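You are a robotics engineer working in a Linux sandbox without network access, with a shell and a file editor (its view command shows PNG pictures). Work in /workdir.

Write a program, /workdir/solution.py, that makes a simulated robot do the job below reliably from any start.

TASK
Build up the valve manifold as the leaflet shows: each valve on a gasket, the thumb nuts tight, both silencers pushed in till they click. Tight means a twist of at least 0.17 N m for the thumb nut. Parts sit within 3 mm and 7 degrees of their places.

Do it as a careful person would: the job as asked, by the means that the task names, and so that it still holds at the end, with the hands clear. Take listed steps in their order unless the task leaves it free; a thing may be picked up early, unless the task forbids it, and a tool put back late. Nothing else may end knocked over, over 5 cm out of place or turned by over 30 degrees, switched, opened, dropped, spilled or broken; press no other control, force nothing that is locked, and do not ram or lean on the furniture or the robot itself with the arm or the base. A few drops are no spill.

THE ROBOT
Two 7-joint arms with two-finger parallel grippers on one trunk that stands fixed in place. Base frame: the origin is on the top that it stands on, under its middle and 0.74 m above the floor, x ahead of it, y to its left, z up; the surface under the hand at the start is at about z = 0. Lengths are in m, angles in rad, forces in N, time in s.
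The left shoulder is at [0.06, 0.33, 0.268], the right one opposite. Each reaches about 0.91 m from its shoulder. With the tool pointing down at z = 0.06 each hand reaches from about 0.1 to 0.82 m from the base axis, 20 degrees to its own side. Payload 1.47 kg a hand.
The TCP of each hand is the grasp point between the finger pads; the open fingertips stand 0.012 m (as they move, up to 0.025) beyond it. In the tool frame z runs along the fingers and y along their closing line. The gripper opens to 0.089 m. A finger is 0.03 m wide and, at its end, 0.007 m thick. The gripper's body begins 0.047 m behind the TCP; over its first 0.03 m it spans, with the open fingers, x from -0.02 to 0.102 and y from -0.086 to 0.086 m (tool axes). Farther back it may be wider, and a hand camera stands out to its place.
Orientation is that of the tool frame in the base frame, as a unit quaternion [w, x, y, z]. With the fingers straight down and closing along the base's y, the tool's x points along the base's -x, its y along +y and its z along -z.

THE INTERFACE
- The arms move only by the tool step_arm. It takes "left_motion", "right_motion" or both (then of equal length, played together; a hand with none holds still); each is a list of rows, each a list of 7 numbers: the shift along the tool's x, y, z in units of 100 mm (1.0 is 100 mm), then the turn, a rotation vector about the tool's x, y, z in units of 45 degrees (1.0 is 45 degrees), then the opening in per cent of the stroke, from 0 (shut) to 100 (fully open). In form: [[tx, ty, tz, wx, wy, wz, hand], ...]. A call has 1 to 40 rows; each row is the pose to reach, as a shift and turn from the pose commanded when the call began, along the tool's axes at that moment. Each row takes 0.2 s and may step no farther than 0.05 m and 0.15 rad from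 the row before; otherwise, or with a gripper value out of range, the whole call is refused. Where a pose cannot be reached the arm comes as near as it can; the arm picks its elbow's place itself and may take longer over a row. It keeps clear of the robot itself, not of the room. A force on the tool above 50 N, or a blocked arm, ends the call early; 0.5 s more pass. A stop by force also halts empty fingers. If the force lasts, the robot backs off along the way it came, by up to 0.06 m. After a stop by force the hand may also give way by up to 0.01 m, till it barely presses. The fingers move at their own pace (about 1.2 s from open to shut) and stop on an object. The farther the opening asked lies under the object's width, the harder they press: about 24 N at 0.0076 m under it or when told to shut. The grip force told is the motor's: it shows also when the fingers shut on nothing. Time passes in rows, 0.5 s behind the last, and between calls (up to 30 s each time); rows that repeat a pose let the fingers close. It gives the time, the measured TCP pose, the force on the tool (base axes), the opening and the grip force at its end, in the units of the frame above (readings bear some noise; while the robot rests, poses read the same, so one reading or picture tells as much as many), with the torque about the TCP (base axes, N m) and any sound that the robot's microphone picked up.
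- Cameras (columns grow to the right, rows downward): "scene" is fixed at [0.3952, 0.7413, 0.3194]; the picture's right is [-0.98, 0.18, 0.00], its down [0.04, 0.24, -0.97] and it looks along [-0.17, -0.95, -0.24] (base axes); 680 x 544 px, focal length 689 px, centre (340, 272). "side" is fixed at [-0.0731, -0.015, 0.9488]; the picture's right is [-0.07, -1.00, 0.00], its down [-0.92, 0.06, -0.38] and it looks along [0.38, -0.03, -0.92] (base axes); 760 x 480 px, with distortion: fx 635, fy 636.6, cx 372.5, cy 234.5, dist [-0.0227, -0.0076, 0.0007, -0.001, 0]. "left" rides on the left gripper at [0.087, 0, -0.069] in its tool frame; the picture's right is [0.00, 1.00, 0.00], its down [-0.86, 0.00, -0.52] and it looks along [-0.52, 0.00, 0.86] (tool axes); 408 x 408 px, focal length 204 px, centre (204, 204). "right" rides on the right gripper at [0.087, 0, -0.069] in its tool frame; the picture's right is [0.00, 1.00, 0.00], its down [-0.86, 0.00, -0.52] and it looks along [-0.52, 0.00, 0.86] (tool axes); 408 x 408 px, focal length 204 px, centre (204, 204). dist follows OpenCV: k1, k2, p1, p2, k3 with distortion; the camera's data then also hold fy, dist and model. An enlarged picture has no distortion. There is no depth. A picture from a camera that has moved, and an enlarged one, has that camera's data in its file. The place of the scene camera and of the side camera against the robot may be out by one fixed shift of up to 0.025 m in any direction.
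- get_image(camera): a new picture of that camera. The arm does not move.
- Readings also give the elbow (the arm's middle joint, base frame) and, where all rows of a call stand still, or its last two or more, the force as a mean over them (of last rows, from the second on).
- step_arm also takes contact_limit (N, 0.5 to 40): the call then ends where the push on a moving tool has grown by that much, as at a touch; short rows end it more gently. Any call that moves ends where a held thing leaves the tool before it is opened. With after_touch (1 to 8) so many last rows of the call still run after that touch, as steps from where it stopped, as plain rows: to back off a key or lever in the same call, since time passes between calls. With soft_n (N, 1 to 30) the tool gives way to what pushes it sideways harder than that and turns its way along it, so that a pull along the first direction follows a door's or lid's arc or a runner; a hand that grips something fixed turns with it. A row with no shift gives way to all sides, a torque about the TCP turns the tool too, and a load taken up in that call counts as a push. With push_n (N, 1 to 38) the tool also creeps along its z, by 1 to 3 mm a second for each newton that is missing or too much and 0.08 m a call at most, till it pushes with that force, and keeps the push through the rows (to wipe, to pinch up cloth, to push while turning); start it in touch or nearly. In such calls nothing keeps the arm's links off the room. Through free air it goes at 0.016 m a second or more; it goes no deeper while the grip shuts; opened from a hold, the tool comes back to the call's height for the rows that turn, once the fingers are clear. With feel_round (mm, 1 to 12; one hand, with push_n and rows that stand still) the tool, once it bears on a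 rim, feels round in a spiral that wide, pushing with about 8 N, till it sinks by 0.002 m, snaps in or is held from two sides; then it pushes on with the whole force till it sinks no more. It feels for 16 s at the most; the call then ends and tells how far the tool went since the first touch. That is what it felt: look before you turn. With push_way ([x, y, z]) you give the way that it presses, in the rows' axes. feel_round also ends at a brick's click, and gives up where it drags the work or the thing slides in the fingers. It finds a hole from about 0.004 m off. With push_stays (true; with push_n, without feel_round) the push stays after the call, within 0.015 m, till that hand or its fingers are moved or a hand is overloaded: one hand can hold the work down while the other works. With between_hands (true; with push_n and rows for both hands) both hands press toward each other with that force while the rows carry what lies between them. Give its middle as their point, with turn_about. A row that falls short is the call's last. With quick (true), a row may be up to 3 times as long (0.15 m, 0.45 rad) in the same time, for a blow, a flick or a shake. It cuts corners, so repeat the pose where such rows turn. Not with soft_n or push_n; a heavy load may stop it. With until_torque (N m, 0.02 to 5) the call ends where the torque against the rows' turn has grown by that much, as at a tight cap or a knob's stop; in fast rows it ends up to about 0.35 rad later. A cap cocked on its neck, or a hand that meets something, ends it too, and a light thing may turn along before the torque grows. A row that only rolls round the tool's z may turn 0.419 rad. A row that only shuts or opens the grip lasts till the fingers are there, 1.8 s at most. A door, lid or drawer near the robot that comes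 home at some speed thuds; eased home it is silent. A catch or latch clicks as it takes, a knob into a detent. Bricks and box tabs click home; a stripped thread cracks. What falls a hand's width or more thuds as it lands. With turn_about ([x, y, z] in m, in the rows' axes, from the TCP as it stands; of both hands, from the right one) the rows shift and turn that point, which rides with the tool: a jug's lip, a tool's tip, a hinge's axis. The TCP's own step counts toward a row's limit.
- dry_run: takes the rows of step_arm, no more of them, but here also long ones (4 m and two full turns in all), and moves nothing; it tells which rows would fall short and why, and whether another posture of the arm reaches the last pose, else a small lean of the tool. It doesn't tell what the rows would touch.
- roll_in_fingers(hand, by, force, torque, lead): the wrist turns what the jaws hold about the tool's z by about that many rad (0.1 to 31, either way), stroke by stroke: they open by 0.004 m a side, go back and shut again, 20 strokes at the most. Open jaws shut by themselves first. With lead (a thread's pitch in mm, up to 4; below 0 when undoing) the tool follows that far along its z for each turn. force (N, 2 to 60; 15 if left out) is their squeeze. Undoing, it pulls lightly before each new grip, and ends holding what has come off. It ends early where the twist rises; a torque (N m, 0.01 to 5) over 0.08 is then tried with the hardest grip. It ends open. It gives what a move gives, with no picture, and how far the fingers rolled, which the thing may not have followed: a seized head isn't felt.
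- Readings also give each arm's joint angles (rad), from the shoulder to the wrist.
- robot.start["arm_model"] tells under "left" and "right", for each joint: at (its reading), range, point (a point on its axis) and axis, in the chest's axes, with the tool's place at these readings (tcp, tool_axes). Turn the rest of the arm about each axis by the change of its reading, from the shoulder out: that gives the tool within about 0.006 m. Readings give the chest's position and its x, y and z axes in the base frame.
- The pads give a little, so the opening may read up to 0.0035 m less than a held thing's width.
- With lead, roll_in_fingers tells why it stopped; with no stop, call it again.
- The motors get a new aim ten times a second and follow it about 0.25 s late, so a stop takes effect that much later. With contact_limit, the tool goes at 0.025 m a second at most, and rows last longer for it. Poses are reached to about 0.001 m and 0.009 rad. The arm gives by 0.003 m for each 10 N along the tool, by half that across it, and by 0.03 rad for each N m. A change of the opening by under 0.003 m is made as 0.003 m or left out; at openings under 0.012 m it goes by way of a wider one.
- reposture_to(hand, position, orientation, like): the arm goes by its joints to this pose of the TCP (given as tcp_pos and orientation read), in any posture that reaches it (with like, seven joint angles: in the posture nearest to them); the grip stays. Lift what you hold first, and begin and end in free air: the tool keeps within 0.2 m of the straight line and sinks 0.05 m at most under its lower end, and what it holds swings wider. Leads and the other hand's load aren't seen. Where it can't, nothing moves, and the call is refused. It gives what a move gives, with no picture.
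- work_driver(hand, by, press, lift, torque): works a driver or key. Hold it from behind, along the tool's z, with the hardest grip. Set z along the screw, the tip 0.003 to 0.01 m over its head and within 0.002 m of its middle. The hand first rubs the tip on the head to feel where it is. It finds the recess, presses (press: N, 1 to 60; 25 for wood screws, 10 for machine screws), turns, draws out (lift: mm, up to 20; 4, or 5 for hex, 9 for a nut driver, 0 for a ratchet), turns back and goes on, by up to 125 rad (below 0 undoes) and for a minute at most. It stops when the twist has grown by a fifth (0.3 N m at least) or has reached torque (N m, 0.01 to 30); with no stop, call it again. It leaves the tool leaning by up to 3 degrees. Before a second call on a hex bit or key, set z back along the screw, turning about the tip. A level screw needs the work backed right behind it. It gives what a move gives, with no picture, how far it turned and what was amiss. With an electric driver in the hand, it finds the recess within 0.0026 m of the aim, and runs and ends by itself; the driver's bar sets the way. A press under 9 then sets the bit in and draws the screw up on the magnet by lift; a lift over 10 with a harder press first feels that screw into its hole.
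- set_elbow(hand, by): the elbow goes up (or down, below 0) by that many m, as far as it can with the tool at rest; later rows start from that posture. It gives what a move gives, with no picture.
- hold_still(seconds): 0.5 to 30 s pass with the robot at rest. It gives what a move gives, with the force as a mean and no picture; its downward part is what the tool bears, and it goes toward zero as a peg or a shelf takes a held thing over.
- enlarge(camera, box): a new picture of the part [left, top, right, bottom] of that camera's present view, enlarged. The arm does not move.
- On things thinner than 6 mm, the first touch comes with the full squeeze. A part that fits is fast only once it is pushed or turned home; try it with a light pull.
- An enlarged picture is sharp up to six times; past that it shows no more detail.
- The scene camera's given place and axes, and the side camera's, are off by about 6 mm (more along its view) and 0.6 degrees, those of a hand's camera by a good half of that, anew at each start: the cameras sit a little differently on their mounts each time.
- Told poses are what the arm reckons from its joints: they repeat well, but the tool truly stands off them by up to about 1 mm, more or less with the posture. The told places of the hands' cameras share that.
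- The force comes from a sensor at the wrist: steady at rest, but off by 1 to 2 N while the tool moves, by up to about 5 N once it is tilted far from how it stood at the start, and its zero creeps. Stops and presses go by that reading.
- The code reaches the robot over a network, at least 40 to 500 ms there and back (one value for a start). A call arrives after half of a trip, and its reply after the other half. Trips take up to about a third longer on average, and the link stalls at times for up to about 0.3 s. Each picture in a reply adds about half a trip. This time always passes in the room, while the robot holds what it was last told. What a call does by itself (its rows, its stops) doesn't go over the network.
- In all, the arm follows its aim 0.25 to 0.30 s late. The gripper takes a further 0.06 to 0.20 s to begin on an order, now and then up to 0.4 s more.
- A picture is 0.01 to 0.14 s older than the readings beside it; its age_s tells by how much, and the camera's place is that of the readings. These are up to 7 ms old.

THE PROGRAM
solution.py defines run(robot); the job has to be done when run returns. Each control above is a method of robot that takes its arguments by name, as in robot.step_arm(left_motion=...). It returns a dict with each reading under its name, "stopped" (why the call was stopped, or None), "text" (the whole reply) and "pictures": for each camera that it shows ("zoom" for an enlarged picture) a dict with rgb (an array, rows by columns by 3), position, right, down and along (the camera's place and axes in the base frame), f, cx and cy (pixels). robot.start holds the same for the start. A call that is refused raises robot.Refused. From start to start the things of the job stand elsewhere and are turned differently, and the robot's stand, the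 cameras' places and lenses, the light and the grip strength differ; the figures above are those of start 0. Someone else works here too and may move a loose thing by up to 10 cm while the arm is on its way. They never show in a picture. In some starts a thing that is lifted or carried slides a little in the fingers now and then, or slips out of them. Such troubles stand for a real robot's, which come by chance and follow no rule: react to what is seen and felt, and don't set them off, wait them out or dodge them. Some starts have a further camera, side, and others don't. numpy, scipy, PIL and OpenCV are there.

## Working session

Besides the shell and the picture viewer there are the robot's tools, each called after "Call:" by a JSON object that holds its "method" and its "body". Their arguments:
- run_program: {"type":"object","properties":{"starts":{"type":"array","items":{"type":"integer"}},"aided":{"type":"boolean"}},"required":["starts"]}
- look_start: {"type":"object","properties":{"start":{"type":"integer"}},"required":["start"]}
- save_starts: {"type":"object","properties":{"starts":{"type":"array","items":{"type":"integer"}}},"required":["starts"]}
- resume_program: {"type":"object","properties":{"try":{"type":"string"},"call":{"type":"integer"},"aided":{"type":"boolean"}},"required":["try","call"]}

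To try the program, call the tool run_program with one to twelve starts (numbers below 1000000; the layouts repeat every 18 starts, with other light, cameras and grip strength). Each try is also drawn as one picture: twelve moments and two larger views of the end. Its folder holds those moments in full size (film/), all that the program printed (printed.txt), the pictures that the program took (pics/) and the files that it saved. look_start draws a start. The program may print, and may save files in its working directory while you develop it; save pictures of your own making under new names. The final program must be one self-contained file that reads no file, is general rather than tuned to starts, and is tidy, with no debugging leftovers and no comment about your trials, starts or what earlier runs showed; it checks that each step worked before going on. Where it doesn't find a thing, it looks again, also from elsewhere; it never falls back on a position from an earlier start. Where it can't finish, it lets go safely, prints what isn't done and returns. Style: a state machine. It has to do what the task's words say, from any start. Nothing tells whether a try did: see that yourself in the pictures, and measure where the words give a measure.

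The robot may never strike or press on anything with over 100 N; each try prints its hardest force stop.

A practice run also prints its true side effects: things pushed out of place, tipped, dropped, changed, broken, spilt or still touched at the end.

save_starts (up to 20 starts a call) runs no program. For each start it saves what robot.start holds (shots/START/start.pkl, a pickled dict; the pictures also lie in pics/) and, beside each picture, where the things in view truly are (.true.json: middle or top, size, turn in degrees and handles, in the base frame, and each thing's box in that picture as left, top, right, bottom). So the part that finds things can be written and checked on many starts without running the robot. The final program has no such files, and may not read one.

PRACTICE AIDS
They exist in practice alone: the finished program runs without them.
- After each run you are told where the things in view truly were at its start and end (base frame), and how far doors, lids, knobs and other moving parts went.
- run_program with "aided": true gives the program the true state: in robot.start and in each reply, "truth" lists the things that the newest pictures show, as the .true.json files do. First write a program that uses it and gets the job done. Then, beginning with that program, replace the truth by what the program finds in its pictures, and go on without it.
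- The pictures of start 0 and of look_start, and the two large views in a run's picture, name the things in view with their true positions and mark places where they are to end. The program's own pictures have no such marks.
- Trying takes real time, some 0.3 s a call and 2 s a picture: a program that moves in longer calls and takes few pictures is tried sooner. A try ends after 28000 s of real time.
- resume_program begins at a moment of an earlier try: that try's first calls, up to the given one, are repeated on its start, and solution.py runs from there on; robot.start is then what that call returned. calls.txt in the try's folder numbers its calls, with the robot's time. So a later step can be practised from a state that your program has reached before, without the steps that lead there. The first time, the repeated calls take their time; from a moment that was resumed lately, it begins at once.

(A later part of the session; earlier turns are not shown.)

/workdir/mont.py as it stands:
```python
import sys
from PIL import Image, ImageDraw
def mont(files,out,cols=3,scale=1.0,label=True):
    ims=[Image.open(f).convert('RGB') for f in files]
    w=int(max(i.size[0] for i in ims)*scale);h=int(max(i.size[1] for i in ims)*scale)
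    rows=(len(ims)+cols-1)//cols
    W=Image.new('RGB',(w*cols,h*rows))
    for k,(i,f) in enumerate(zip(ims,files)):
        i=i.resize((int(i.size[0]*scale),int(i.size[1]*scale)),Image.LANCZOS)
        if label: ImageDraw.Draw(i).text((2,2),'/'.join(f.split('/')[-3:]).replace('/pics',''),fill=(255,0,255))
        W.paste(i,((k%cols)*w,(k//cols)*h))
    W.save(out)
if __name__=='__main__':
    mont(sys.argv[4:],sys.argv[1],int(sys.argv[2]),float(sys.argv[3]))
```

View /workdir/v/a.png

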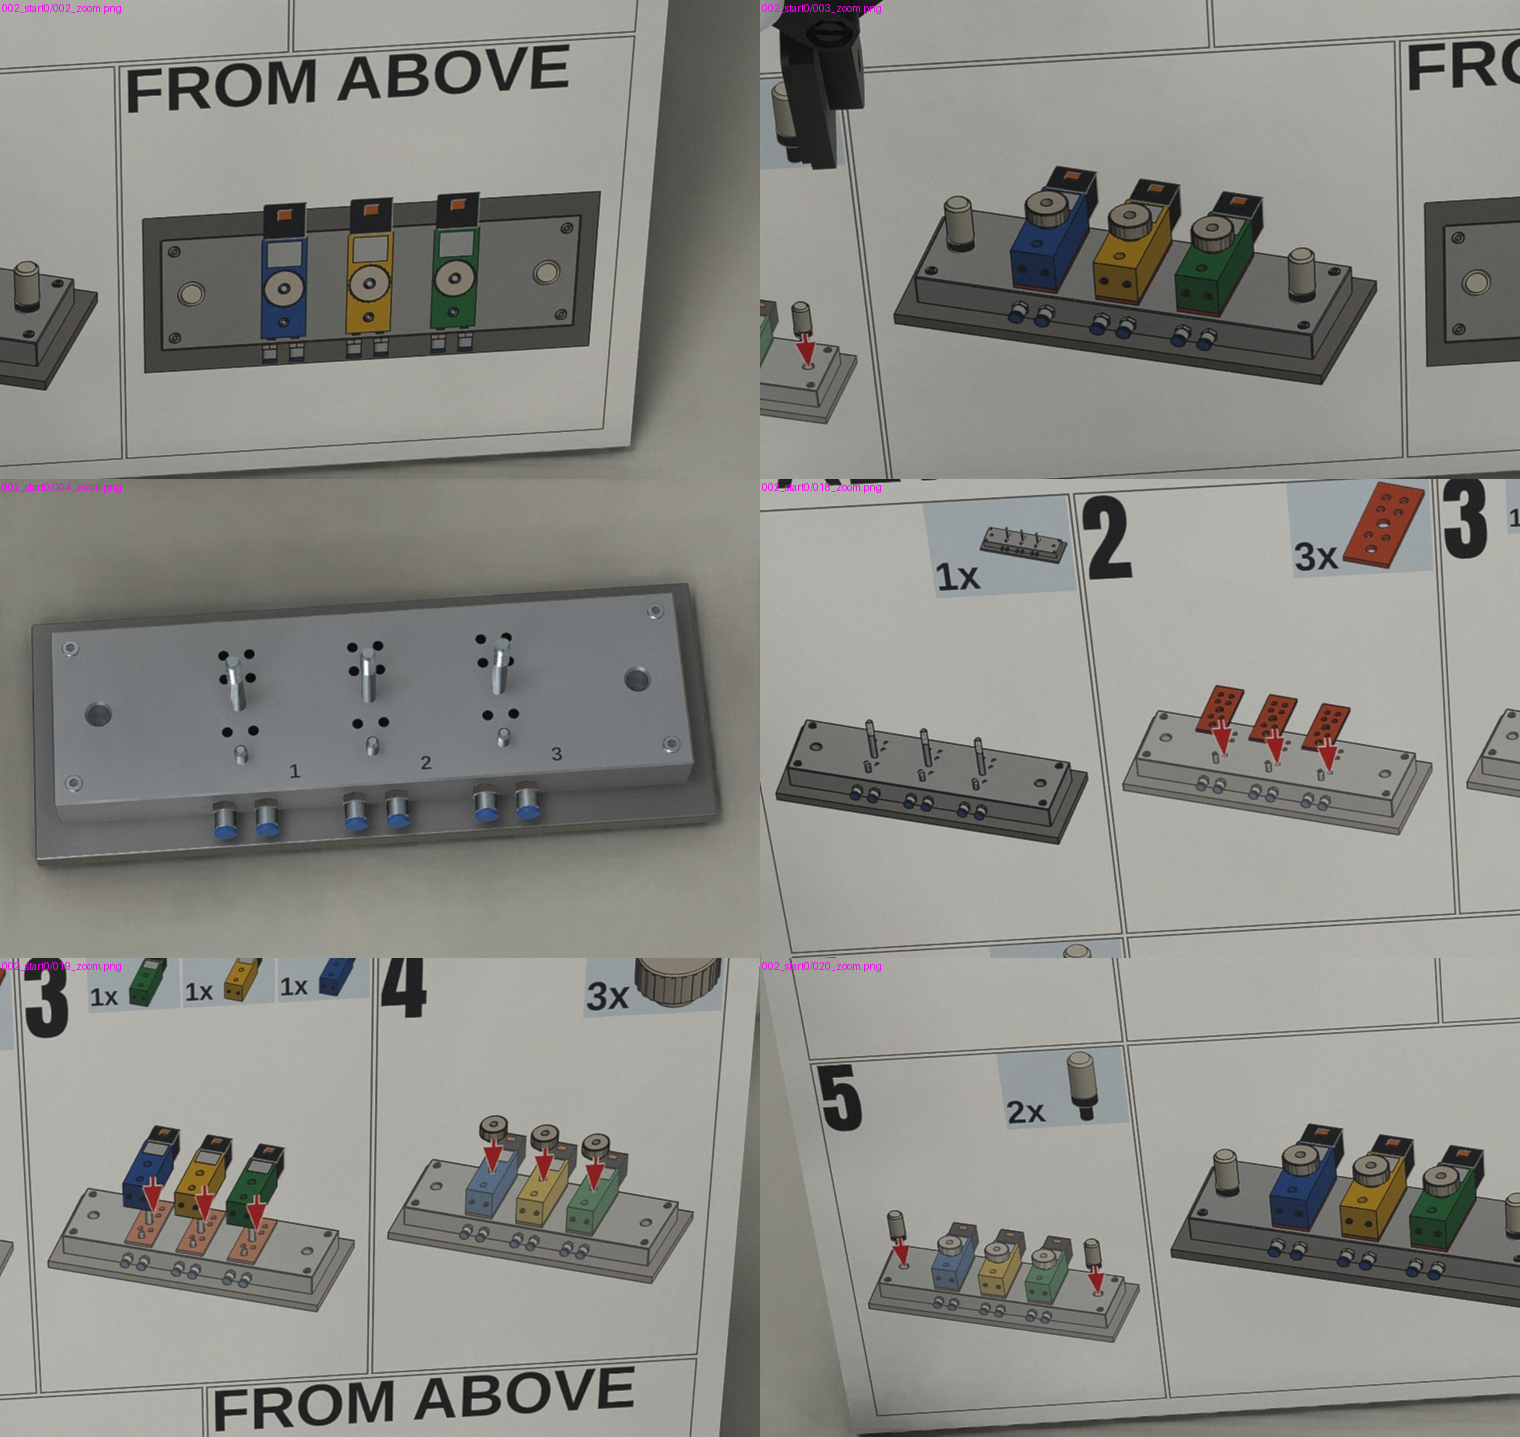

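View /workdir/v/b.png

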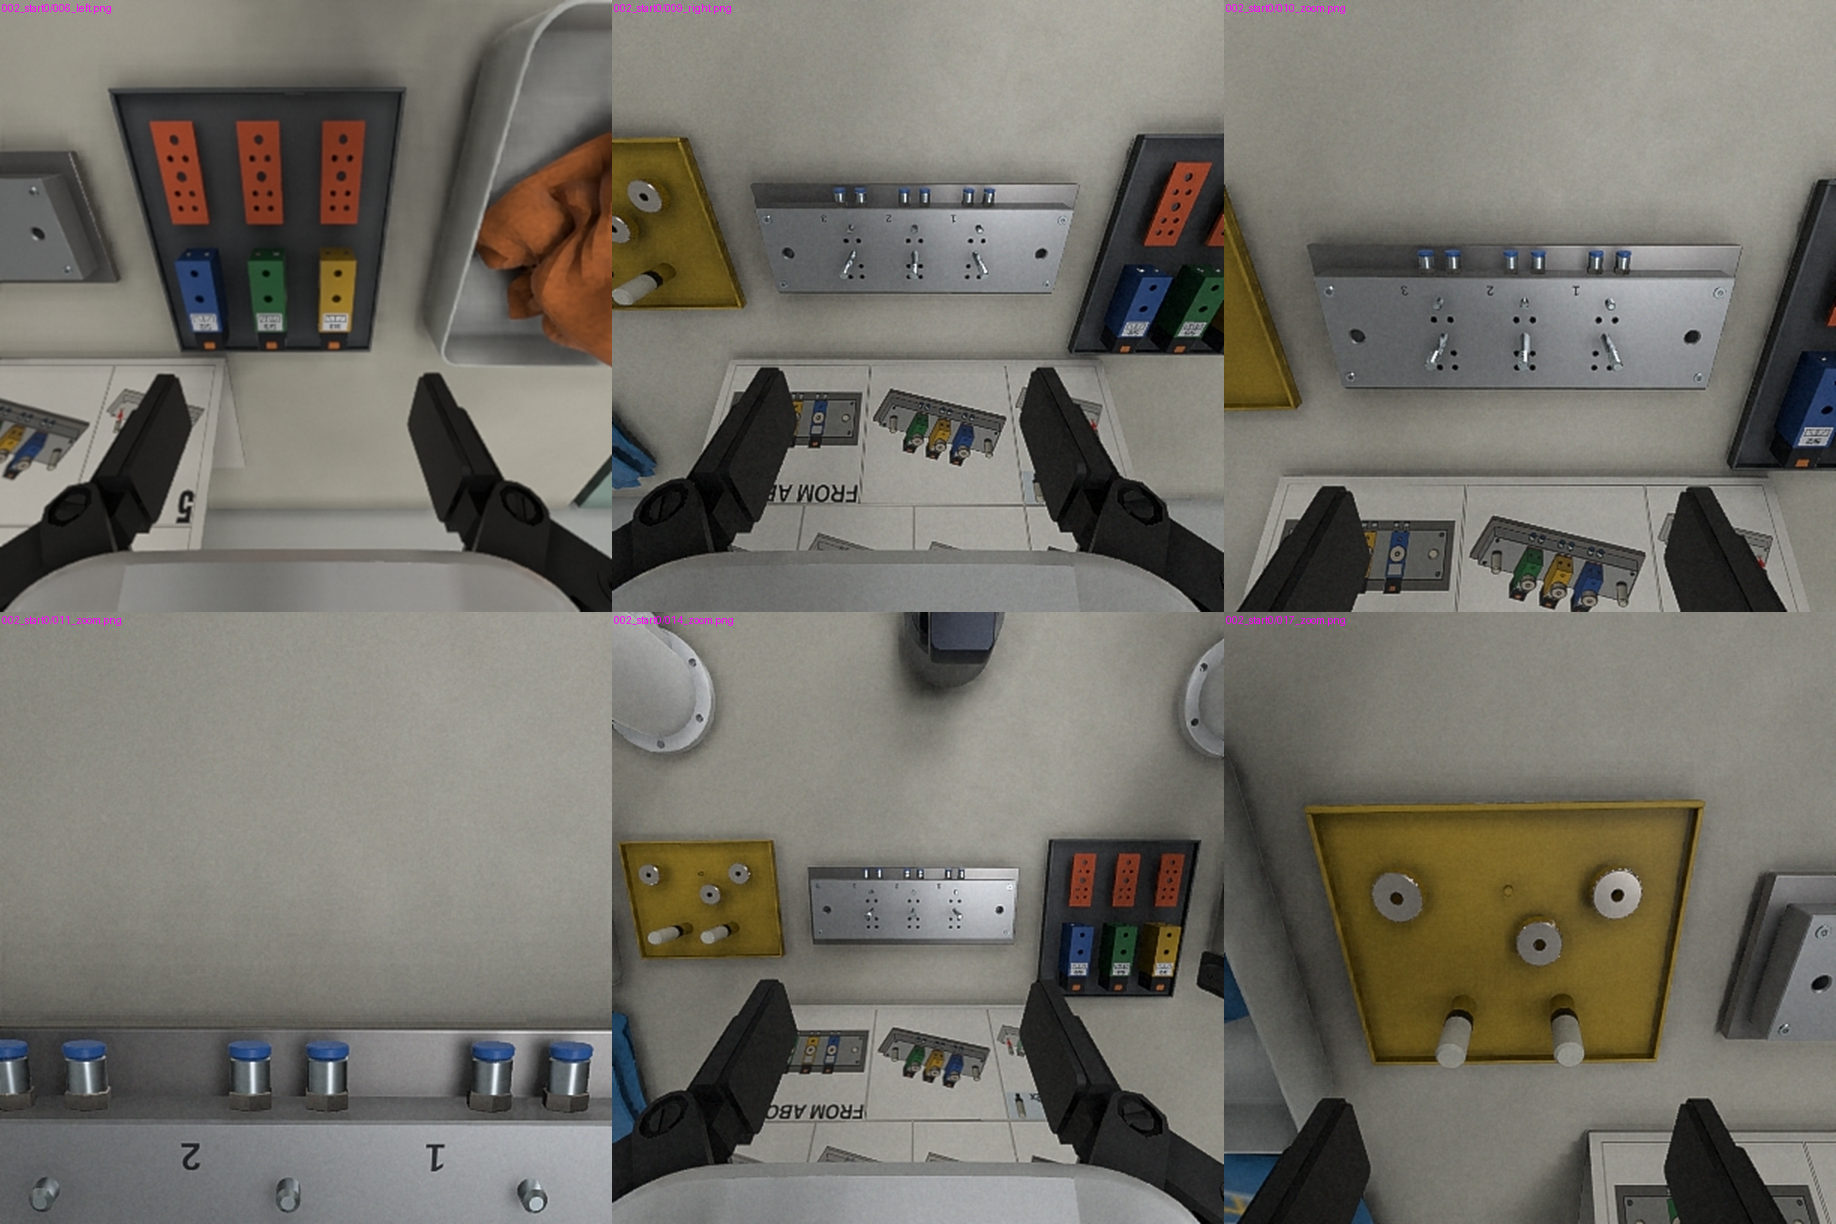

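```bash
cd /workdir; grep -E 'valve \[|gasket|---' layouts.txt | awk '{if($1=="---")printf "\n%s: ",$2; else printf "%s%s ",substr($2,1,1),$NF}'; echo; python3 - <<'EOF'
import json,glob
for s in range(18):
    th={}
    for f in glob.glob(f'shots/{s}/pics/*.true.json'):
        for t in json.load(open(f))['things']:
            th[(t['name'],tuple(t.get('centre',[])))]=t
    print(s,[(t['name'][:3],t['centre'],t['tilt'],t['yaw']) for k,t in sorted(th.items()) if t['name'] in('thumb nut','silencer')])
import pickle
for s in range(18):
    d=pickle.load(open(f'shots/{s}/start.pkl','rb'))
    print(s,d['left_tcp_pos'],d['right_tcp_pos'],d['left_orientation'],d['left_joint angles'],d['right_joint angles'],d['pictures']['left']['f'],d['pictures']['right']['f'],d['pictures']['scene']['position'])
EOF
cat > solution.py <<'EOF'
import numpy as np, pickle, os, sys
from scipy.spatial.transform import Rotation as Rot
def Rq(q): return Rot.from_quat([q[1],q[2],q[3],q[0]])
def run(robot):
    print(os.getcwd(), os.listdir('.'), os.path.exists('/workdir/mont.py'), os.cpu_count())
    st=dict(robot.start); log=[]
    def goto(hand,p,R,grip=100):
        p0=np.array(st[hand+'_tcp_pos']);R0=Rq(st[hand+'_orientation'])
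        d=R0.inv().apply(np.array(p)-p0); w=(R0.inv()*R).as_rotvec()
        n=int(max(np.linalg.norm(d)/0.04,np.linalg.norm(w)/0.13))+1
        rows=[list(d*10*(i+1)/n)+list(w/(np.pi/4)*(i+1)/n)+[grip] for i in range(n)]
        rows+=[rows[-1]]*2
        r=robot.step_arm(**{hand+'_motion':rows}); st.update(r)
        return r
    def zoom(cam,P,rad,tag):
        pic=robot.get_image(camera=cam)['pictures'][cam]
        d=np.array(P)-pic['position']; z=d@pic['along']
        u=pic['cx']+pic['f']*(d@pic['right'])/z; v=pic['cy']+pic['f']*(d@pic['down'])/z; r=rad*pic['f']/z
        q=robot.enlarge(camera=cam,box=[int(u-r),int(v-r),int(u+r),int(v+r)])
        log.append(dict(tag=tag,cam=cam,full=pic,zoom=q['pictures']['zoom'],box=[int(u-r),int(v-r),int(u+r),int(v+r)],st={k:v for k,v in st.items() if k not in('pictures','arm_model')}))
        print(tag,q['text'],list(q.keys()))
    D=Rq([0,0,1,0])
    def ori(yaw=0,pitch=0,roll=0): return Rot.from_euler('z',yaw,degrees=True)*D*Rot.from_euler('yx',[pitch,roll],degrees=True)
    M=np.array([0.303,-0.04,0.03])
    goto('left',[0.33,0.25,0.25],D)
    for yaw,pitch,roll,dx,dy,z in [(0,0,0,0,0,.15),(0,20,0,0.03,0,.2),(40,0,0,0,0,.16),(80,0,0,0,0,.16),(-40,0,0,0,0,.16),(-80,0,0,0,0,.16),(-130,0,0,0,0,.18),(0,0,20,0,0.04,.16),(0,0,-20,0,-0.04,.16),(0,-15,0,-0.03,0,.13)]:
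        goto('right',[M[0]+dx,M[1]+dy,z],ori(yaw,pitch,roll))
        zoom('right',M,0.14,'man')
        for k in(-1,0,1): zoom('right',M+[0,0.075*k,0.01],0.05,'man%d'%k)
    goto('right',[0.3,-0.3,0.16],D)
    for yaw,pitch,z in[(0,0,.11),(-60,0,.11),(-30,-20,.11)]:
        goto('right',[0.3,-0.3,z],ori(yaw,pitch))
        zoom('right',[0.287,-0.29,0.013],0.025,'nut'); zoom('right',[0.331,-0.275,0.033],0.035,'sil')
    for yaw,pitch,z in[(0,0,.1),(60,0,.1),(30,-20,.1)]:
        goto('left',[0.3,0.222,z],ori(yaw,pitch))
        zoom('left',[0.268,0.222,0.02],0.045,'gas'); zoom('left',[0.367,0.222,0.03],0.05,'val')
    goto('left',[0.3,0.222,.2],D,0)
    goto('left',[0.3,0.222,.2],D,0)
    for P,r,t in[([0.268,0.276,0.019],.05,'gas'),([0.367,0.276,0.019],.05,'val'),([0.303,0,0.04],.06,'man'),([0.3,-0.29,0.03],.06,'nut'),([0.3,0.222,0.22],.06,'fing')]:
        zoom('scene',P,r,'sc'+t)
    pickle.dump(log,open('log.pkl','wb'))
EOF
```

```text
0: v-90.0 v-90.0 v-90.0 g-90.0 g-90.0 g-90.0 
1: v-90.0 v-90.0 v-90.0 g-90.0 g-90.0 g-90.0 
2: v-90.0 v-90.0 v-90.0 g-90.0 g-90.0 g-90.0 
3: v-85.0 v-85.0 v-85.0 g-85.0 g-85.0 g-85.0 
4: v-90.0 v-90.0 v-90.0 g-90.0 g-90.0 g-90.0 
5: v-91.0 v-91.0 v-91.0 g-91.0 g-91.0 g-91.0 
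6: v-94.0 v-94.0 v-94.0 g-94.0 g-94.0 g-94.0 
7: v-90.0 v-90.0 v-90.0 g-90.0 g-90.0 g-90.0 
8: v-88.0 v-88.0 v-88.0 g-88.0 g-88.0 g-88.0 
9: v-90.0 v-90.0 v-90.0 g-90.0 g-90.0 g-90.0 
10: v-90.0 v-90.0 v-90.0 g-90.0 g-90.0 g-90.0 
11: v88.0 v-90.0 v-90.0 g-90.0 g-90.0 g-90.0 
12: v-90.0 v-90.0 v-90.0 g-90.0 g-90.0 g-90.0 
13: v-87.0 v-87.0 v-87.0 g-87.0 g-87.0 g-87.0 
14: v-90.0 v-90.0 v-90.0 g-90.0 g-90.0 g-90.0 
15: v-90.0 v-90.0 v-90.0 g-90.0 g-90.0 g-90.0 
16: v-90.0 v-90.0 v-90.0 g-90.0 g-90.0 g-90.0 
17: v-92.0 v-92.0 v-92.0 g-92.0 g-92.0 g-92.0 
0 [('sil', [0.331, -0.275, 0.033], 0, 91.0), ('sil', [0.332, -0.335, 0.033], 0, 91.0), ('thu', [0.261, -0.252, 0.013], 0, 91.0), ('thu', [0.263, -0.36, 0.013], 0, 91.0), ('thu', [0.287, -0.29, 0.013], 0, -3.0)]
1 [('sil', [0.319, -0.351, 0.013], 90, -148.0), ('sil', [0.338, -0.428, 0.033], 0, 93.0), ('thu', [0.264, -0.347, 0.013], 0, 93.0), ('thu', [0.269, -0.455, 0.013], 0, 93.0), ('thu', [0.276, -0.392, 0.013], 3, 51.0)]
2 [('sil', [0.327, -0.208, 0.013], 90, 15.0), ('sil', [0.354, -0.158, 0.013], 90, -96.0), ('thu', [0.254, -0.195, 0.013], 0, 162.0), ('thu', [0.278, -0.146, 0.013], 4, 162.0), ('thu', [0.33, -0.257, 0.013], 0, -64.0)]
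3 [('sil', [0.263, -0.242, 0.013], 90, 105.0), ('sil', [0.3, -0.262, 0.013], 90, 116.0), ('thu', [0.219, -0.247, 0.013], 0, 89.0), ('thu', [0.231, -0.294, 0.013], 0, 116.0), ('thu', [0.247, -0.201, 0.013], 0, -31.0)]
4 [('sil', [0.338, -0.332, 0.033], 0, 90.0), ('sil', [0.338, -0.272, 0.033], 0, 90.0), ('thu', [0.268, -0.356, 0.013], 0, 90.0), ('thu', [0.268, -0.302, 0.013], 0, 90.0), ('thu', [0.286, -0.248, 0.013], 0, -142.0)]
5 [('sil', [0.294, -0.284, 0.013], 90, 120.0), ('sil', [0.316, -0.195, 0.013], 90, 51.0), ('thu', [0.255, -0.2, 0.013], 0, 93.0), ('thu', [0.258, -0.254, 0.013], 0, 93.0), ('thu', [0.335, -0.301, 0.013], 0, -5.0)]
6 [('sil', [0.319, -0.204, 0.013], 90, 12.0), ('sil', [0.334, -0.244, 0.013], 90, 170.0), ('thu', [0.268, -0.306, 0.013], 0, 90.0), ('thu', [0.268, -0.252, 0.013], 0, 90.0), ('thu', [0.268, -0.198, 0.013], 0, 90.0)]
7 [('sil', [0.306, -0.259, 0.013], 90, 114.0), ('sil', [0.328, -0.301, 0.013], 90, 159.0), ('thu', [0.256, -0.259, 0.013], 0, 54.0), ('thu', [0.268, -0.356, 0.013], 0, 90.0), ('thu', [0.268, -0.302, 0.013], 0, 90.0)]
8 [('sil', [0.272, -0.366, 0.013], 90, -122.0), ('sil', [0.29, -0.276, 0.033], 0, 95.0), ('thu', [0.218, -0.259, 0.013], 0, 95.0), ('thu', [0.223, -0.313, 0.013], 0, 95.0), ('thu', [0.287, -0.313, 0.013], 0, -76.0)]
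9 [('sil', [0.336, -0.313, 0.013], 90, 25.0), ('sil', [0.338, -0.272, 0.033], 0, 90.0), ('thu', [0.268, -0.356, 0.013], 0, 90.0), ('thu', [0.268, -0.302, 0.013], 0, 90.0), ('thu', [0.292, -0.258, 0.013], 0, -151.0)]
10 [('sil', [0.343, -0.146, 0.013], 90, -56.0), ('sil', [0.349, -0.253, 0.013], 90, 41.0), ('thu', [0.268, -0.256, 0.013], 0, 90.0), ('thu', [0.268, -0.202, 0.013], 0, 90.0), ('thu', [0.282, -0.157, 0.013], 0, -172.0)]
11 [('sil', [0.303, -0.355, 0.013], 90, -167.0), ('sil', [0.344, -0.411, 0.013], 90, -50.0), ('thu', [0.268, -0.456, 0.013], 0, 90.0), ('thu', [0.268, -0.402, 0.013], 0, 90.0), ('thu', [0.268, -0.348, 0.013], 0, 90.0)]
12 [('sil', [0.341, -0.456, 0.013], 90, 133.0), ('sil', [0.35, -0.346, 0.014], 93, 177.0), ('thu', [0.268, -0.456, 0.013], 0, 90.0), ('thu', [0.309, -0.359, 0.013], 0, -130.0), ('thu', [0.311, -0.414, 0.013], 0, 130.0)]
13 [('sil', [0.324, -0.204, 0.013], 90, -17.0), ('sil', [0.338, -0.282, 0.033], 0, 90.0), ('thu', [0.268, -0.306, 0.013], 0, 90.0), ('thu', [0.268, -0.252, 0.013], 0, 90.0), ('thu', [0.268, -0.198, 0.013], 0, 90.0)]
14 [('sil', [0.322, -0.306, 0.013], 90, -78.0), ('sil', [0.332, -0.404, 0.013], 90, -118.0), ('thu', [0.274, -0.303, 0.013], 0, 99.0), ('thu', [0.282, -0.357, 0.013], 0, 99.0), ('thu', [0.29, -0.41, 0.013], 0, 99.0)]
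15 [('sil', [0.316, -0.273, 0.013], 90, 142.0), ('sil', [0.333, -0.351, 0.013], 90, 110.0), ('thu', [0.258, -0.36, 0.013], 4, 35.0), ('thu', [0.268, -0.302, 0.013], 0, 90.0), ('thu', [0.268, -0.248, 0.013], 0, 90.0)]
16 [('sil', [0.32, -0.215, 0.013], 90, 97.0), ('sil', [0.33, -0.256, 0.013], 90, -59.0), ('thu', [0.255, -0.265, 0.013], 0, 88.0), ('thu', [0.257, -0.211, 0.013], 0, 88.0), ('thu', [0.304, -0.303, 0.013], 0, -30.0)]
17 [('sil', [0.293, -0.346, 0.013], 90, 138.0), ('sil', [0.304, -0.44, 0.013], 90, 63.0), ('thu', [0.255, -0.457, 0.013], 0, 89.0), ('thu', [0.256, -0.403, 0.013], 0, 89.0), ('thu', [0.257, -0.349, 0.013], 0, 89.0)]
0 [0.3794, 0.0968, 0.3047] [0.3774, -0.2686, 0.3664] [0.0, 0.0, 1.0, 0.001] [0.855, -0.288, -0.195, 2.11, -0.058, 1.314, -2.459] [1.288, -0.771, -0.684, 2.094, -0.461, 1.679, -2.435] 204.3 204.3 [0.3952 0.7413 0.3194]
1 [0.5103, 0.0126, 0.3283] [0.1984, -0.7057, 0.3114] [0.0, 0.0, 1.0, 0.0] [0.269, 0.279, 0.421, 1.426, -0.113, 1.459, -2.454] [-1.285, -0.267, 0.059, 2.079, 0.016, 1.33, 1.909] 204.3 204.3 [0.1865 0.9714 0.5135]
2 [0.4015, 0.2301, 0.2628] [0.3788, -0.0984, 0.3648] [0.0, 0.0, 1.0, 0.0] [1.304, -0.648, -0.819, 2.313, -0.471, 1.333, -2.424] [0.922, -0.29, -0.244, 1.936, -0.068, 1.487, -2.45] 204.3 204.3 [0.1951 0.8469 0.3819]
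3 [0.403, 0.228, 0.2882] [0.4255, -0.1841, 0.3062] [0.0, -0.001, 1.0, 0.0] [0.646, -0.431, -0.298, 2.267, -0.127, 1.292, -2.731] [1.45, -0.497, -0.862, 2.1, -0.379, 1.395, -2.419] 204.3 204.3 [0.4874 1.1086 0.4058]
4 [0.4462, 0.1218, 0.2771] [0.3761, -0.2693, 0.3063] [0.0, -0.001, 1.0, -0.001] [0.901, -0.14, -0.382, 2.042, -0.054, 1.23, -2.601] [1.248, -0.815, -0.73, 2.281, -0.508, 1.534, -2.424] 204.3 204.3 [0.3015 0.7371 0.4054]
5 [0.4084, 0.2172, 0.2714] [0.3743, -0.1165, 0.345] [0.0, 0.0, 1.0, 0.0] [0.651, -0.393, -0.291, 2.285, -0.117, 1.236, -2.723] [1.066, -0.365, -0.382, 2.04, -0.134, 1.442, -2.416] 204.3 204.3 [0.1518 0.7838 0.4219]
6 [0.4497, 0.2504, 0.3171] [0.3573, -0.1611, 0.3559] [0.0, 0.0, 1.0, 0.0] [1.203, -0.44, -0.817, 2.059, -0.321, 1.403, -2.651] [1.115, -0.522, -0.44, 2.107, -0.213, 1.513, -2.402] 204.3 204.3 [0.5235 0.7386 0.418 ]
7 [0.4813, 0.1042, 0.3053] [0.4103, -0.2143, 0.3197] [0.0, -0.001, 1.0, 0.0] [0.4, -0.005, 0.093, 1.826, 0.0, 1.321, -2.649] [1.375, -0.6, -0.798, 2.128, -0.419, 1.47, -2.423] 204.3 204.3 [0.5608 0.6867 0.3709]
8 [0.3823, 0.0825, 0.3433] [0.5495, -0.3306, 0.3427] [0.001, 0.001, 1.0, 0.0] [0.646, -0.246, 0.009, 1.967, 0.002, 1.417, -2.489] [1.827, -0.501, -1.477, 1.642, -0.499, 1.553, -2.766] 204.3 204.3 [0.3035 0.7935 0.3503]
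9 [0.3809, 0.0922, 0.3016] [0.4043, -0.2247, 0.2746] [0.0, 0.0, 1.0, -0.001] [0.848, -0.276, -0.185, 2.108, -0.051, 1.304, -2.457] [1.347, -0.648, -0.829, 2.271, -0.471, 1.367, -2.409] 204.3 204.3 [-0.0851 -0.0159  0.7602]
10 [0.3904, 0.2486, 0.3218] [0.3718, -0.1245, 0.3341] [0.001, -0.001, 1.0, 0.0] [1.422, -0.805, -0.798, 2.183, -0.543, 1.583, -2.342] [1.004, -0.382, -0.342, 2.089, -0.126, 1.417, -2.436] 204.3 204.3 [-0.0808  0.0073  0.7626]
11 [0.3195, -0.0257, 0.3662] [0.2012, -0.7049, 0.366] [0.0, 0.001, 1.0, 0.0] [0.831, -0.122, 0.101, 1.778, 0.012, 1.485, -2.213] [-1.196, -0.257, -0.014, 1.911, -0.003, 1.487, 1.934] 204.3 204.3 [0.4572 0.5853 0.4352]
12 [0.4579, -0.0643, 0.2363] [0.195, -0.7071, 0.3315] [0.0, 0.0, 1.0, 0.0] [0.663, 0.302, 0.136, 1.635, -0.044, 1.208, -2.334] [-1.162, -0.267, -0.056, 2.019, -0.016, 1.388, 1.929] 204.3 204.3 [0.5695 0.5681 0.3774]
13 [0.3655, 0.1407, 0.322] [0.3616, -0.1498, 0.3592] [0.0, -0.001, 1.0, 0.0] [1.07, -0.45, -0.41, 2.164, -0.178, 1.398, -2.414] [1.005, -0.459, -0.354, 2.072, -0.154, 1.504, -2.445] 204.3 204.3 [0.1983 0.8002 0.4092]
14 [0.3882, 0.0543, 0.3267] [0.4882, -0.4292, 0.3269] [0.001, 0.0, 1.0, -0.002] [0.618, -0.176, 0.073, 1.948, 0.016, 1.365, -2.456] [-1.037, -0.19, 0.733, 1.904, 0.129, 1.381, 2.803] 204.3 204.3 [0.3368 1.0793 0.4226]
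15 [0.5003, 0.0735, 0.3518] [0.4059, -0.2739, 0.2834] [0.0, 0.0, 1.0, 0.0] [0.094, 0.127, 0.473, 1.548, -0.058, 1.48, -2.571] [1.461, -0.892, -0.913, 2.248, -0.663, 1.548, -2.344] 204.3 204.3 [-0.0838 -0.0101  0.7605]
16 [0.4182, 0.1984, 0.2973] [0.4599, -0.2022, 0.2608] [0.0, 0.0, 1.0, 0.0] [0.674, -0.344, -0.274, 2.175, -0.096, 1.3, -2.702] [1.63, -0.515, -1.119, 2.121, -0.478, 1.297, -2.435] 204.3 204.3 [0.4941 0.7595 0.3323]
17 [0.4624, -0.015, 0.3396] [0.0702, -0.7306, 0.2616] [0.0, 0.0, 1.0, 0.0] [0.546, 0.187, 0.185, 1.494, -0.035, 1.464, -2.409] [-1.51, -0.251, -0.033, 2.206, -0.009, 1.187, 1.604] 204.3 204.3 [0.4026 0.5888 0.4783]
```

Call:
{"method": "run_program", "body": {"starts": [0]}}

```text
start 0: the program crashed; ended at 56 s after 126 calls; force stops 0; side effects: none; picture: runs/003_start0/film.png
truly, at the start (base frame, m): valve gasket middle [0.268, 0.276, 0.019], turned -90.0 degrees; solenoid valve middle [0.367, 0.168, 0.019], turned -90.0 degrees; valve gasket middle [0.268, 0.222, 0.019], turned -90.0 degrees; solenoid valve middle [0.367, 0.276, 0.019], turned -90.0 degrees; valve gasket middle [0.268, 0.168, 0.019], turned -90.0 degrees; solenoid valve middle [0.367, 0.222, 0.019], turned -90.0 degrees; thumb nut middle [0.261, -0.252, 0.013], turned 91.0 degrees; thumb nut middle [0.287, -0.29, 0.013], turned -3.0 degrees; thumb nut middle [0.263, -0.36, 0.013], turned 91.0 degrees; silencer middle [0.331, -0.275, 0.033], turned 91.0 degrees; silencer middle [0.332, -0.335, 0.033], turned 91.0 degrees; leaflet middle [0.538, -0.04, 0.133], turned -90.0 degrees; valve manifold middle [0.303, -0.04, 0.038], turned -90.0 degrees; grey valve tray middle [0.323, 0.222, 0.009], turned -90.0 degrees; yellow parts tray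 middle [0.297, -0.306, 0.011], turned -89.0 degrees
truly, at the end (base frame, m): valve gasket middle [0.268, 0.276, 0.019], turned -90.0 degrees; solenoid valve middle [0.367, 0.168, 0.019], turned -90.0 degrees; valve gasket middle [0.268, 0.222, 0.019], turned -90.0 degrees; solenoid valve middle [0.367, 0.276, 0.019], turned -90.0 degrees; valve gasket middle [0.268, 0.168, 0.019], turned -90.0 degrees; solenoid valve middle [0.367, 0.222, 0.019], turned -90.0 degrees; thumb nut middle [0.261, -0.252, 0.013], turned 91.0 degrees; thumb nut middle [0.287, -0.29, 0.013], turned -3.0 degrees; thumb nut middle [0.263, -0.36, 0.013], turned 91.0 degrees; silencer middle [0.331, -0.275, 0.033], turned 91.0 degrees; silencer middle [0.332, -0.335, 0.033], turned 91.0 degrees; yellow parts tray middle [0.297, -0.306, 0.011], turned -89.0 degrees; grey valve tray middle [0.323, 0.222, 0.009], turned -90.0 degrees; valve manifold middle [0.303, -0.04, 0.038], turned -90.0 degrees; blue t-shirt middle [0.302, -0.569, 0.04], its own corners (two of the hem, then the upper outer ends) [[0.347, -0.628, 0.006], [0.298, -0.592, 0.005], [0.309, -0.47, 0.005], [0.385, -0.608, 0.005]], the middle of its top edge [0.295, -0.544, 0.061], 17% lying open; shirt basket middle [0.3, -0.565, 0.025], turned -90.0 degrees
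and cy of its own ['stopped', 'text', '3.78 times; it has an f, cx and cy of its own', 'pictures']
man1 3.74 times; it has an f, cx and cy of its own ['stopped', 'text', '3.74 times; it has an f, cx and cy of its own', 'pictures']
nut 7.16 times; it has an f, cx and cy of its own ['stopped', 'text', '7.16 times; it has an f, cx and cy of its own', 'pictures']
sil 5.30 times; it has an f, cx and cy of its own ['stopped', 'text', '5.30 times; it has an f, cx and cy of its own', 'pictures']
nut 7.16 times; it has an f, cx and cy of its own ['stopped', 'text', '7.16 times; it has an f, cx and cy of its own', 'pictures']
sil 4.74 times; it has an f, cx and cy of its own ['stopped', 'text', '4.74 times; it has an f, cx and cy of its own', 'pictures']
nut 6.09 times; it has an f, cx and cy of its own ['stopped', 'text', '6.09 times; it has an f, cx and cy of its own', 'pictures']
sil 4.69 times; it has an f, cx and cy of its own ['stopped', 'text', '4.69 times; it has an f, cx and cy of its own', 'pictures']
gas 3.49 times; it has an f, cx and cy of its own ['stopped', 'text', '3.49 times; it has an f, cx and cy of its own', 'pictures']
val 3.96 times; it has an f, cx and cy of its own ['stopped', 'text', '3.96 times; it has an f, cx and cy of its own', 'pictures']
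gas 3.64 times; it has an f, cx and cy of its own ['stopped', 'text', '3.64 times; it has an f, cx and cy of its own', 'pictures']
val 3.64 times; it has an f, cx and cy of its own ['stopped', 'text', '3.64 times; it has an f, cx and cy of its own', 'pictures']
gas 2.93 times; it has an f, cx and cy of its own ['stopped', 'text', '2.93 times; it has an f, cx and cy of its own', 'pictures']
val 3.85 times; it has an f, cx and cy of its own ['stopped', 'text', '3.85 times; it has an f, cx and cy of its own', 'pictures']
Traceback (most recent call last):
  File "solution.py", line 40, in run
    zoom('scene',P,r,'sc'+t)
    ~~~~^^^^^^^^^^^^^^^^^^^^
  File "solution.py", line 19, in zoom
    q=robot.enlarge(camera=cam,box=[int(u-r),int(v-r),int(u+r),int(v+r)])
Refused: 559 is not a number from 0 to 544
```

```bash
cd /workdir; head -c 600 runs/003_start0/printed.txt; sed -i 's|    q=robot.enlarge(camera=cam,box=\[int(u-r),int(v-r),int(u+r),int(v+r)\])|    H,W=pic["rgb"].shape[:2]; q=robot.enlarge(camera=cam,box=[max(0,int(u-r)),max(0,int(v-r)),min(W,int(u+r)),min(H,int(v+r))])|; s|        print(tag,q.*||' solution.py
```

```text
/workdir/runs/003_start0 ['.link', 'solution.py', 'printed.txt', 'pics'] True 2
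man 1.48 times; it has an f, cx and cy of its own ['stopped', 'text', '1.48 times; it has an f, cx and cy of its own', 'pictures']
man-1 3.96 times; it has an f, cx and cy of its own ['stopped', 'text', '3.96 times; it has an f, cx and cy of its own', 'pictures']
man0 3.96 times; it has an f, cx and cy of its own ['stopped', 'text', '3.96 times; it has an f, cx and cy of its own', 'pictures']
man1 3.96 times; it has an f, cx and cy of its own ['stopped', 'text', '3.96 times; it has an f, cx and cy of its own', 'pic
```

Call:
{"method": "run_program", "body": {"starts": [0], "aided": true}}

```text
start 0: the program ran to its end; ended at 57 s after 134 calls; force stops 0; side effects: none; picture: runs/004_start0/film.png
truly, at the start (base frame, m): valve gasket middle [0.268, 0.276, 0.019], turned -90.0 degrees; solenoid valve middle [0.367, 0.168, 0.019], turned -90.0 degrees; valve gasket middle [0.268, 0.222, 0.019], turned -90.0 degrees; solenoid valve middle [0.367, 0.276, 0.019], turned -90.0 degrees; valve gasket middle [0.268, 0.168, 0.019], turned -90.0 degrees; solenoid valve middle [0.367, 0.222, 0.019], turned -90.0 degrees; thumb nut middle [0.261, -0.252, 0.013], turned 91.0 degrees; thumb nut middle [0.287, -0.29, 0.013], turned -3.0 degrees; thumb nut middle [0.263, -0.36, 0.013], turned 91.0 degrees; silencer middle [0.331, -0.275, 0.033], turned 91.0 degrees; silencer middle [0.332, -0.335, 0.033], turned 91.0 degrees; leaflet middle [0.538, -0.04, 0.133], turned -90.0 degrees; valve manifold middle [0.303, -0.04, 0.038], turned -90.0 degrees; grey valve tray middle [0.323, 0.222, 0.009], turned -90.0 degrees; yellow parts tray middle [0.297, -0.306, 0.011], turned -89.0 degrees
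truly, at the end (base frame, m): valve gasket middle [0.268, 0.276, 0.019], turned -90.0 degrees; solenoid valve middle [0.367, 0.168, 0.019], turned -90.0 degrees; valve gasket middle [0.268, 0.222, 0.019], turned -90.0 degrees; solenoid valve middle [0.367, 0.276, 0.019], turned -90.0 degrees; valve gasket middle [0.268, 0.168, 0.019], turned -90.0 degrees; solenoid valve middle [0.367, 0.222, 0.019], turned -90.0 degrees; thumb nut middle [0.261, -0.252, 0.013], turned 91.0 degrees; thumb nut middle [0.287, -0.29, 0.013], turned -3.0 degrees; thumb nut middle [0.263, -0.36, 0.013], turned 91.0 degrees; silencer middle [0.331, -0.275, 0.033], turned 91.0 degrees; silencer middle [0.332, -0.335, 0.033], turned 91.0 degrees; yellow parts tray middle [0.297, -0.306, 0.011], turned -89.0 degrees; grey valve tray middle [0.323, 0.222, 0.009], turned -90.0 degrees; valve manifold middle [0.303, -0.04, 0.038], turned -90.0 degrees; blue t-shirt middle [0.302, -0.569, 0.04], its own corners (two of the hem, then the upper outer ends) [[0.347, -0.628, 0.006], [0.298, -0.592, 0.005], [0.309, -0.47, 0.005], [0.385, -0.608, 0.005]], the middle of its top edge [0.295, -0.544, 0.061], 17% lying open; shirt basket middle [0.3, -0.565, 0.025], turned -90.0 degrees
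/workdir/runs/004_start0 ['.link', 'solution.py', 'printed.txt', 'pics'] True 2
```

```bash
cd /workdir; cat > show.py <<'EOF'
import pickle,sys,numpy as np
from PIL import Image, ImageDraw
def sheet(ims,out,cols=4,size=None,labels=None):
    ims=[Image.fromarray(np.ascontiguousarray(i)).convert('RGB') for i in ims]
    if size: ims=[i.resize((size,int(size*i.size[1]/i.size[0])),Image.LANCZOS) for i in ims]
    w=max(i.size[0] for i in ims);h=max(i.size[1] for i in ims)
    W=Image.new('RGB',(w*cols,h*((len(ims)+cols-1)//cols)))
    for k,i in enumerate(ims):
        ImageDraw.Draw(i).text((2,2),str(labels[k] if labels else k),fill=(255,0,255))
        W.paste(i,((k%cols)*w,(k//cols)*h))
    W.save(out)
EOF
python3 - <<'EOF'
from show import *
L=pickle.load(open('runs/004_start0/log.pkl','rb'))
sheet([l['zoom']['rgb'] for l in L[40:52]],'v/a.png',4)
sheet([l['zoom']['rgb'] for l in L[52:]],'v/b.png',3)
sheet([l['zoom']['rgb'] for l in L[0:4]+L[8:12]+L[24:28]],'v/c.png',4)
for l in L[:3]: print(l['box'],{k:v for k,v in l['zoom'].items() if k!='rgb'},{k:v for k,v in l['full'].items() if k!='rgb'},l['st']['right_tcp_pos'],l['st']['right_orientation'])
print(L[0]['st'].keys())
EOF
```

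```text
[67, 42, 342, 318] {'position': array([ 0.2159, -0.041 ,  0.2199]), 'right': array([1.e-03, 1.e+00, 8.e-04]), 'down': array([ 0.855 , -0.0013,  0.5185]), 'along': array([ 5.185e-01,  1.000e-04, -8.550e-01]), 'f': 301.9, 'cx': 203.3, 'cy': 239.5, 'age_s': 0.121} {'position': array([ 0.2159, -0.041 ,  0.2199]), 'right': array([1.1e-03, 1.0e+00, 6.0e-04]), 'down': array([ 0.855 , -0.0012,  0.5186]), 'along': array([ 0.5186, -0.    , -0.855 ]), 'f': 204.3, 'cx': 204.0, 'cy': 204.0, 'age_s': 0.131} [0.3025, -0.0408, 0.1499] [0.001, 0.0, 1.0, 0.0]
[76, 133, 179, 236] {'position': array([ 0.2158, -0.041 ,  0.2199]), 'right': array([0.001, 1.   , 0.001]), 'down': array([ 0.855 , -0.0013,  0.5185]), 'along': array([ 5.185e-01,  4.000e-04, -8.550e-01]), 'f': 809.1, 'cx': 507.0, 'cy': 281.2, 'age_s': 0.129} {'position': array([ 0.2158, -0.041 ,  0.2199]), 'right': array([1.e-03, 1.e+00, 9.e-04]), 'down': array([ 0.855 , -0.0013,  0.5185]), 'along': array([ 5.185e-01,  3.000e-04, -8.550e-01]), 'f': 204.3, 'cx': 204.0, 'cy': 204.0, 'age_s': 0.125} [0.3025, -0.0408, 0.1499] [0.001, 0.0, 1.0, 0.0]
[153, 133, 256, 236] {'position': array([ 0.2158, -0.041 ,  0.22  ]), 'right': array([9.0e-04, 1.0e+00, 1.2e-03]), 'down': array([ 0.855 , -0.0014,  0.5186]), 'along': array([ 5.186e-01,  5.000e-04, -8.550e-01]), 'f': 809.1, 'cx': 202.0, 'cy': 281.2, 'age_s': 0.132} {'position': array([ 0.2158, -0.041 ,  0.22  ]), 'right': array([9.0e-04, 1.0e+00, 1.1e-03]), 'down': array([ 0.855 , -0.0014,  0.5186]), 'along': array([ 5.186e-01,  5.000e-04, -8.550e-01]), 'f': 204.3, 'cx': 204.0, 'cy': 204.0, 'age_s': 0.119} [0.3025, -0.0408, 0.1499] [0.001, 0.0, 1.0, 0.0]
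dict_keys(['stopped', 'text', 'time_s', 'left_tcp_pos', 'left_orientation', 'left_wrist_force', 'left_ft_torque', 'left_grip_width', 'left_grasp_force', 'left_joint angles', 'left_elbow', 'right_tcp_pos', 'right_orientation', 'right_wrist_force', 'right_ft_torque', 'right_grip_width', 'right_grasp_force', 'right_joint angles', 'right_elbow', 'chest position', 'chest axes', 'truth', 'left_mean force', 'right_mean force', "left joints allow a turn about the tool's z of", "right joints allow a turn about the tool's z of"])
```

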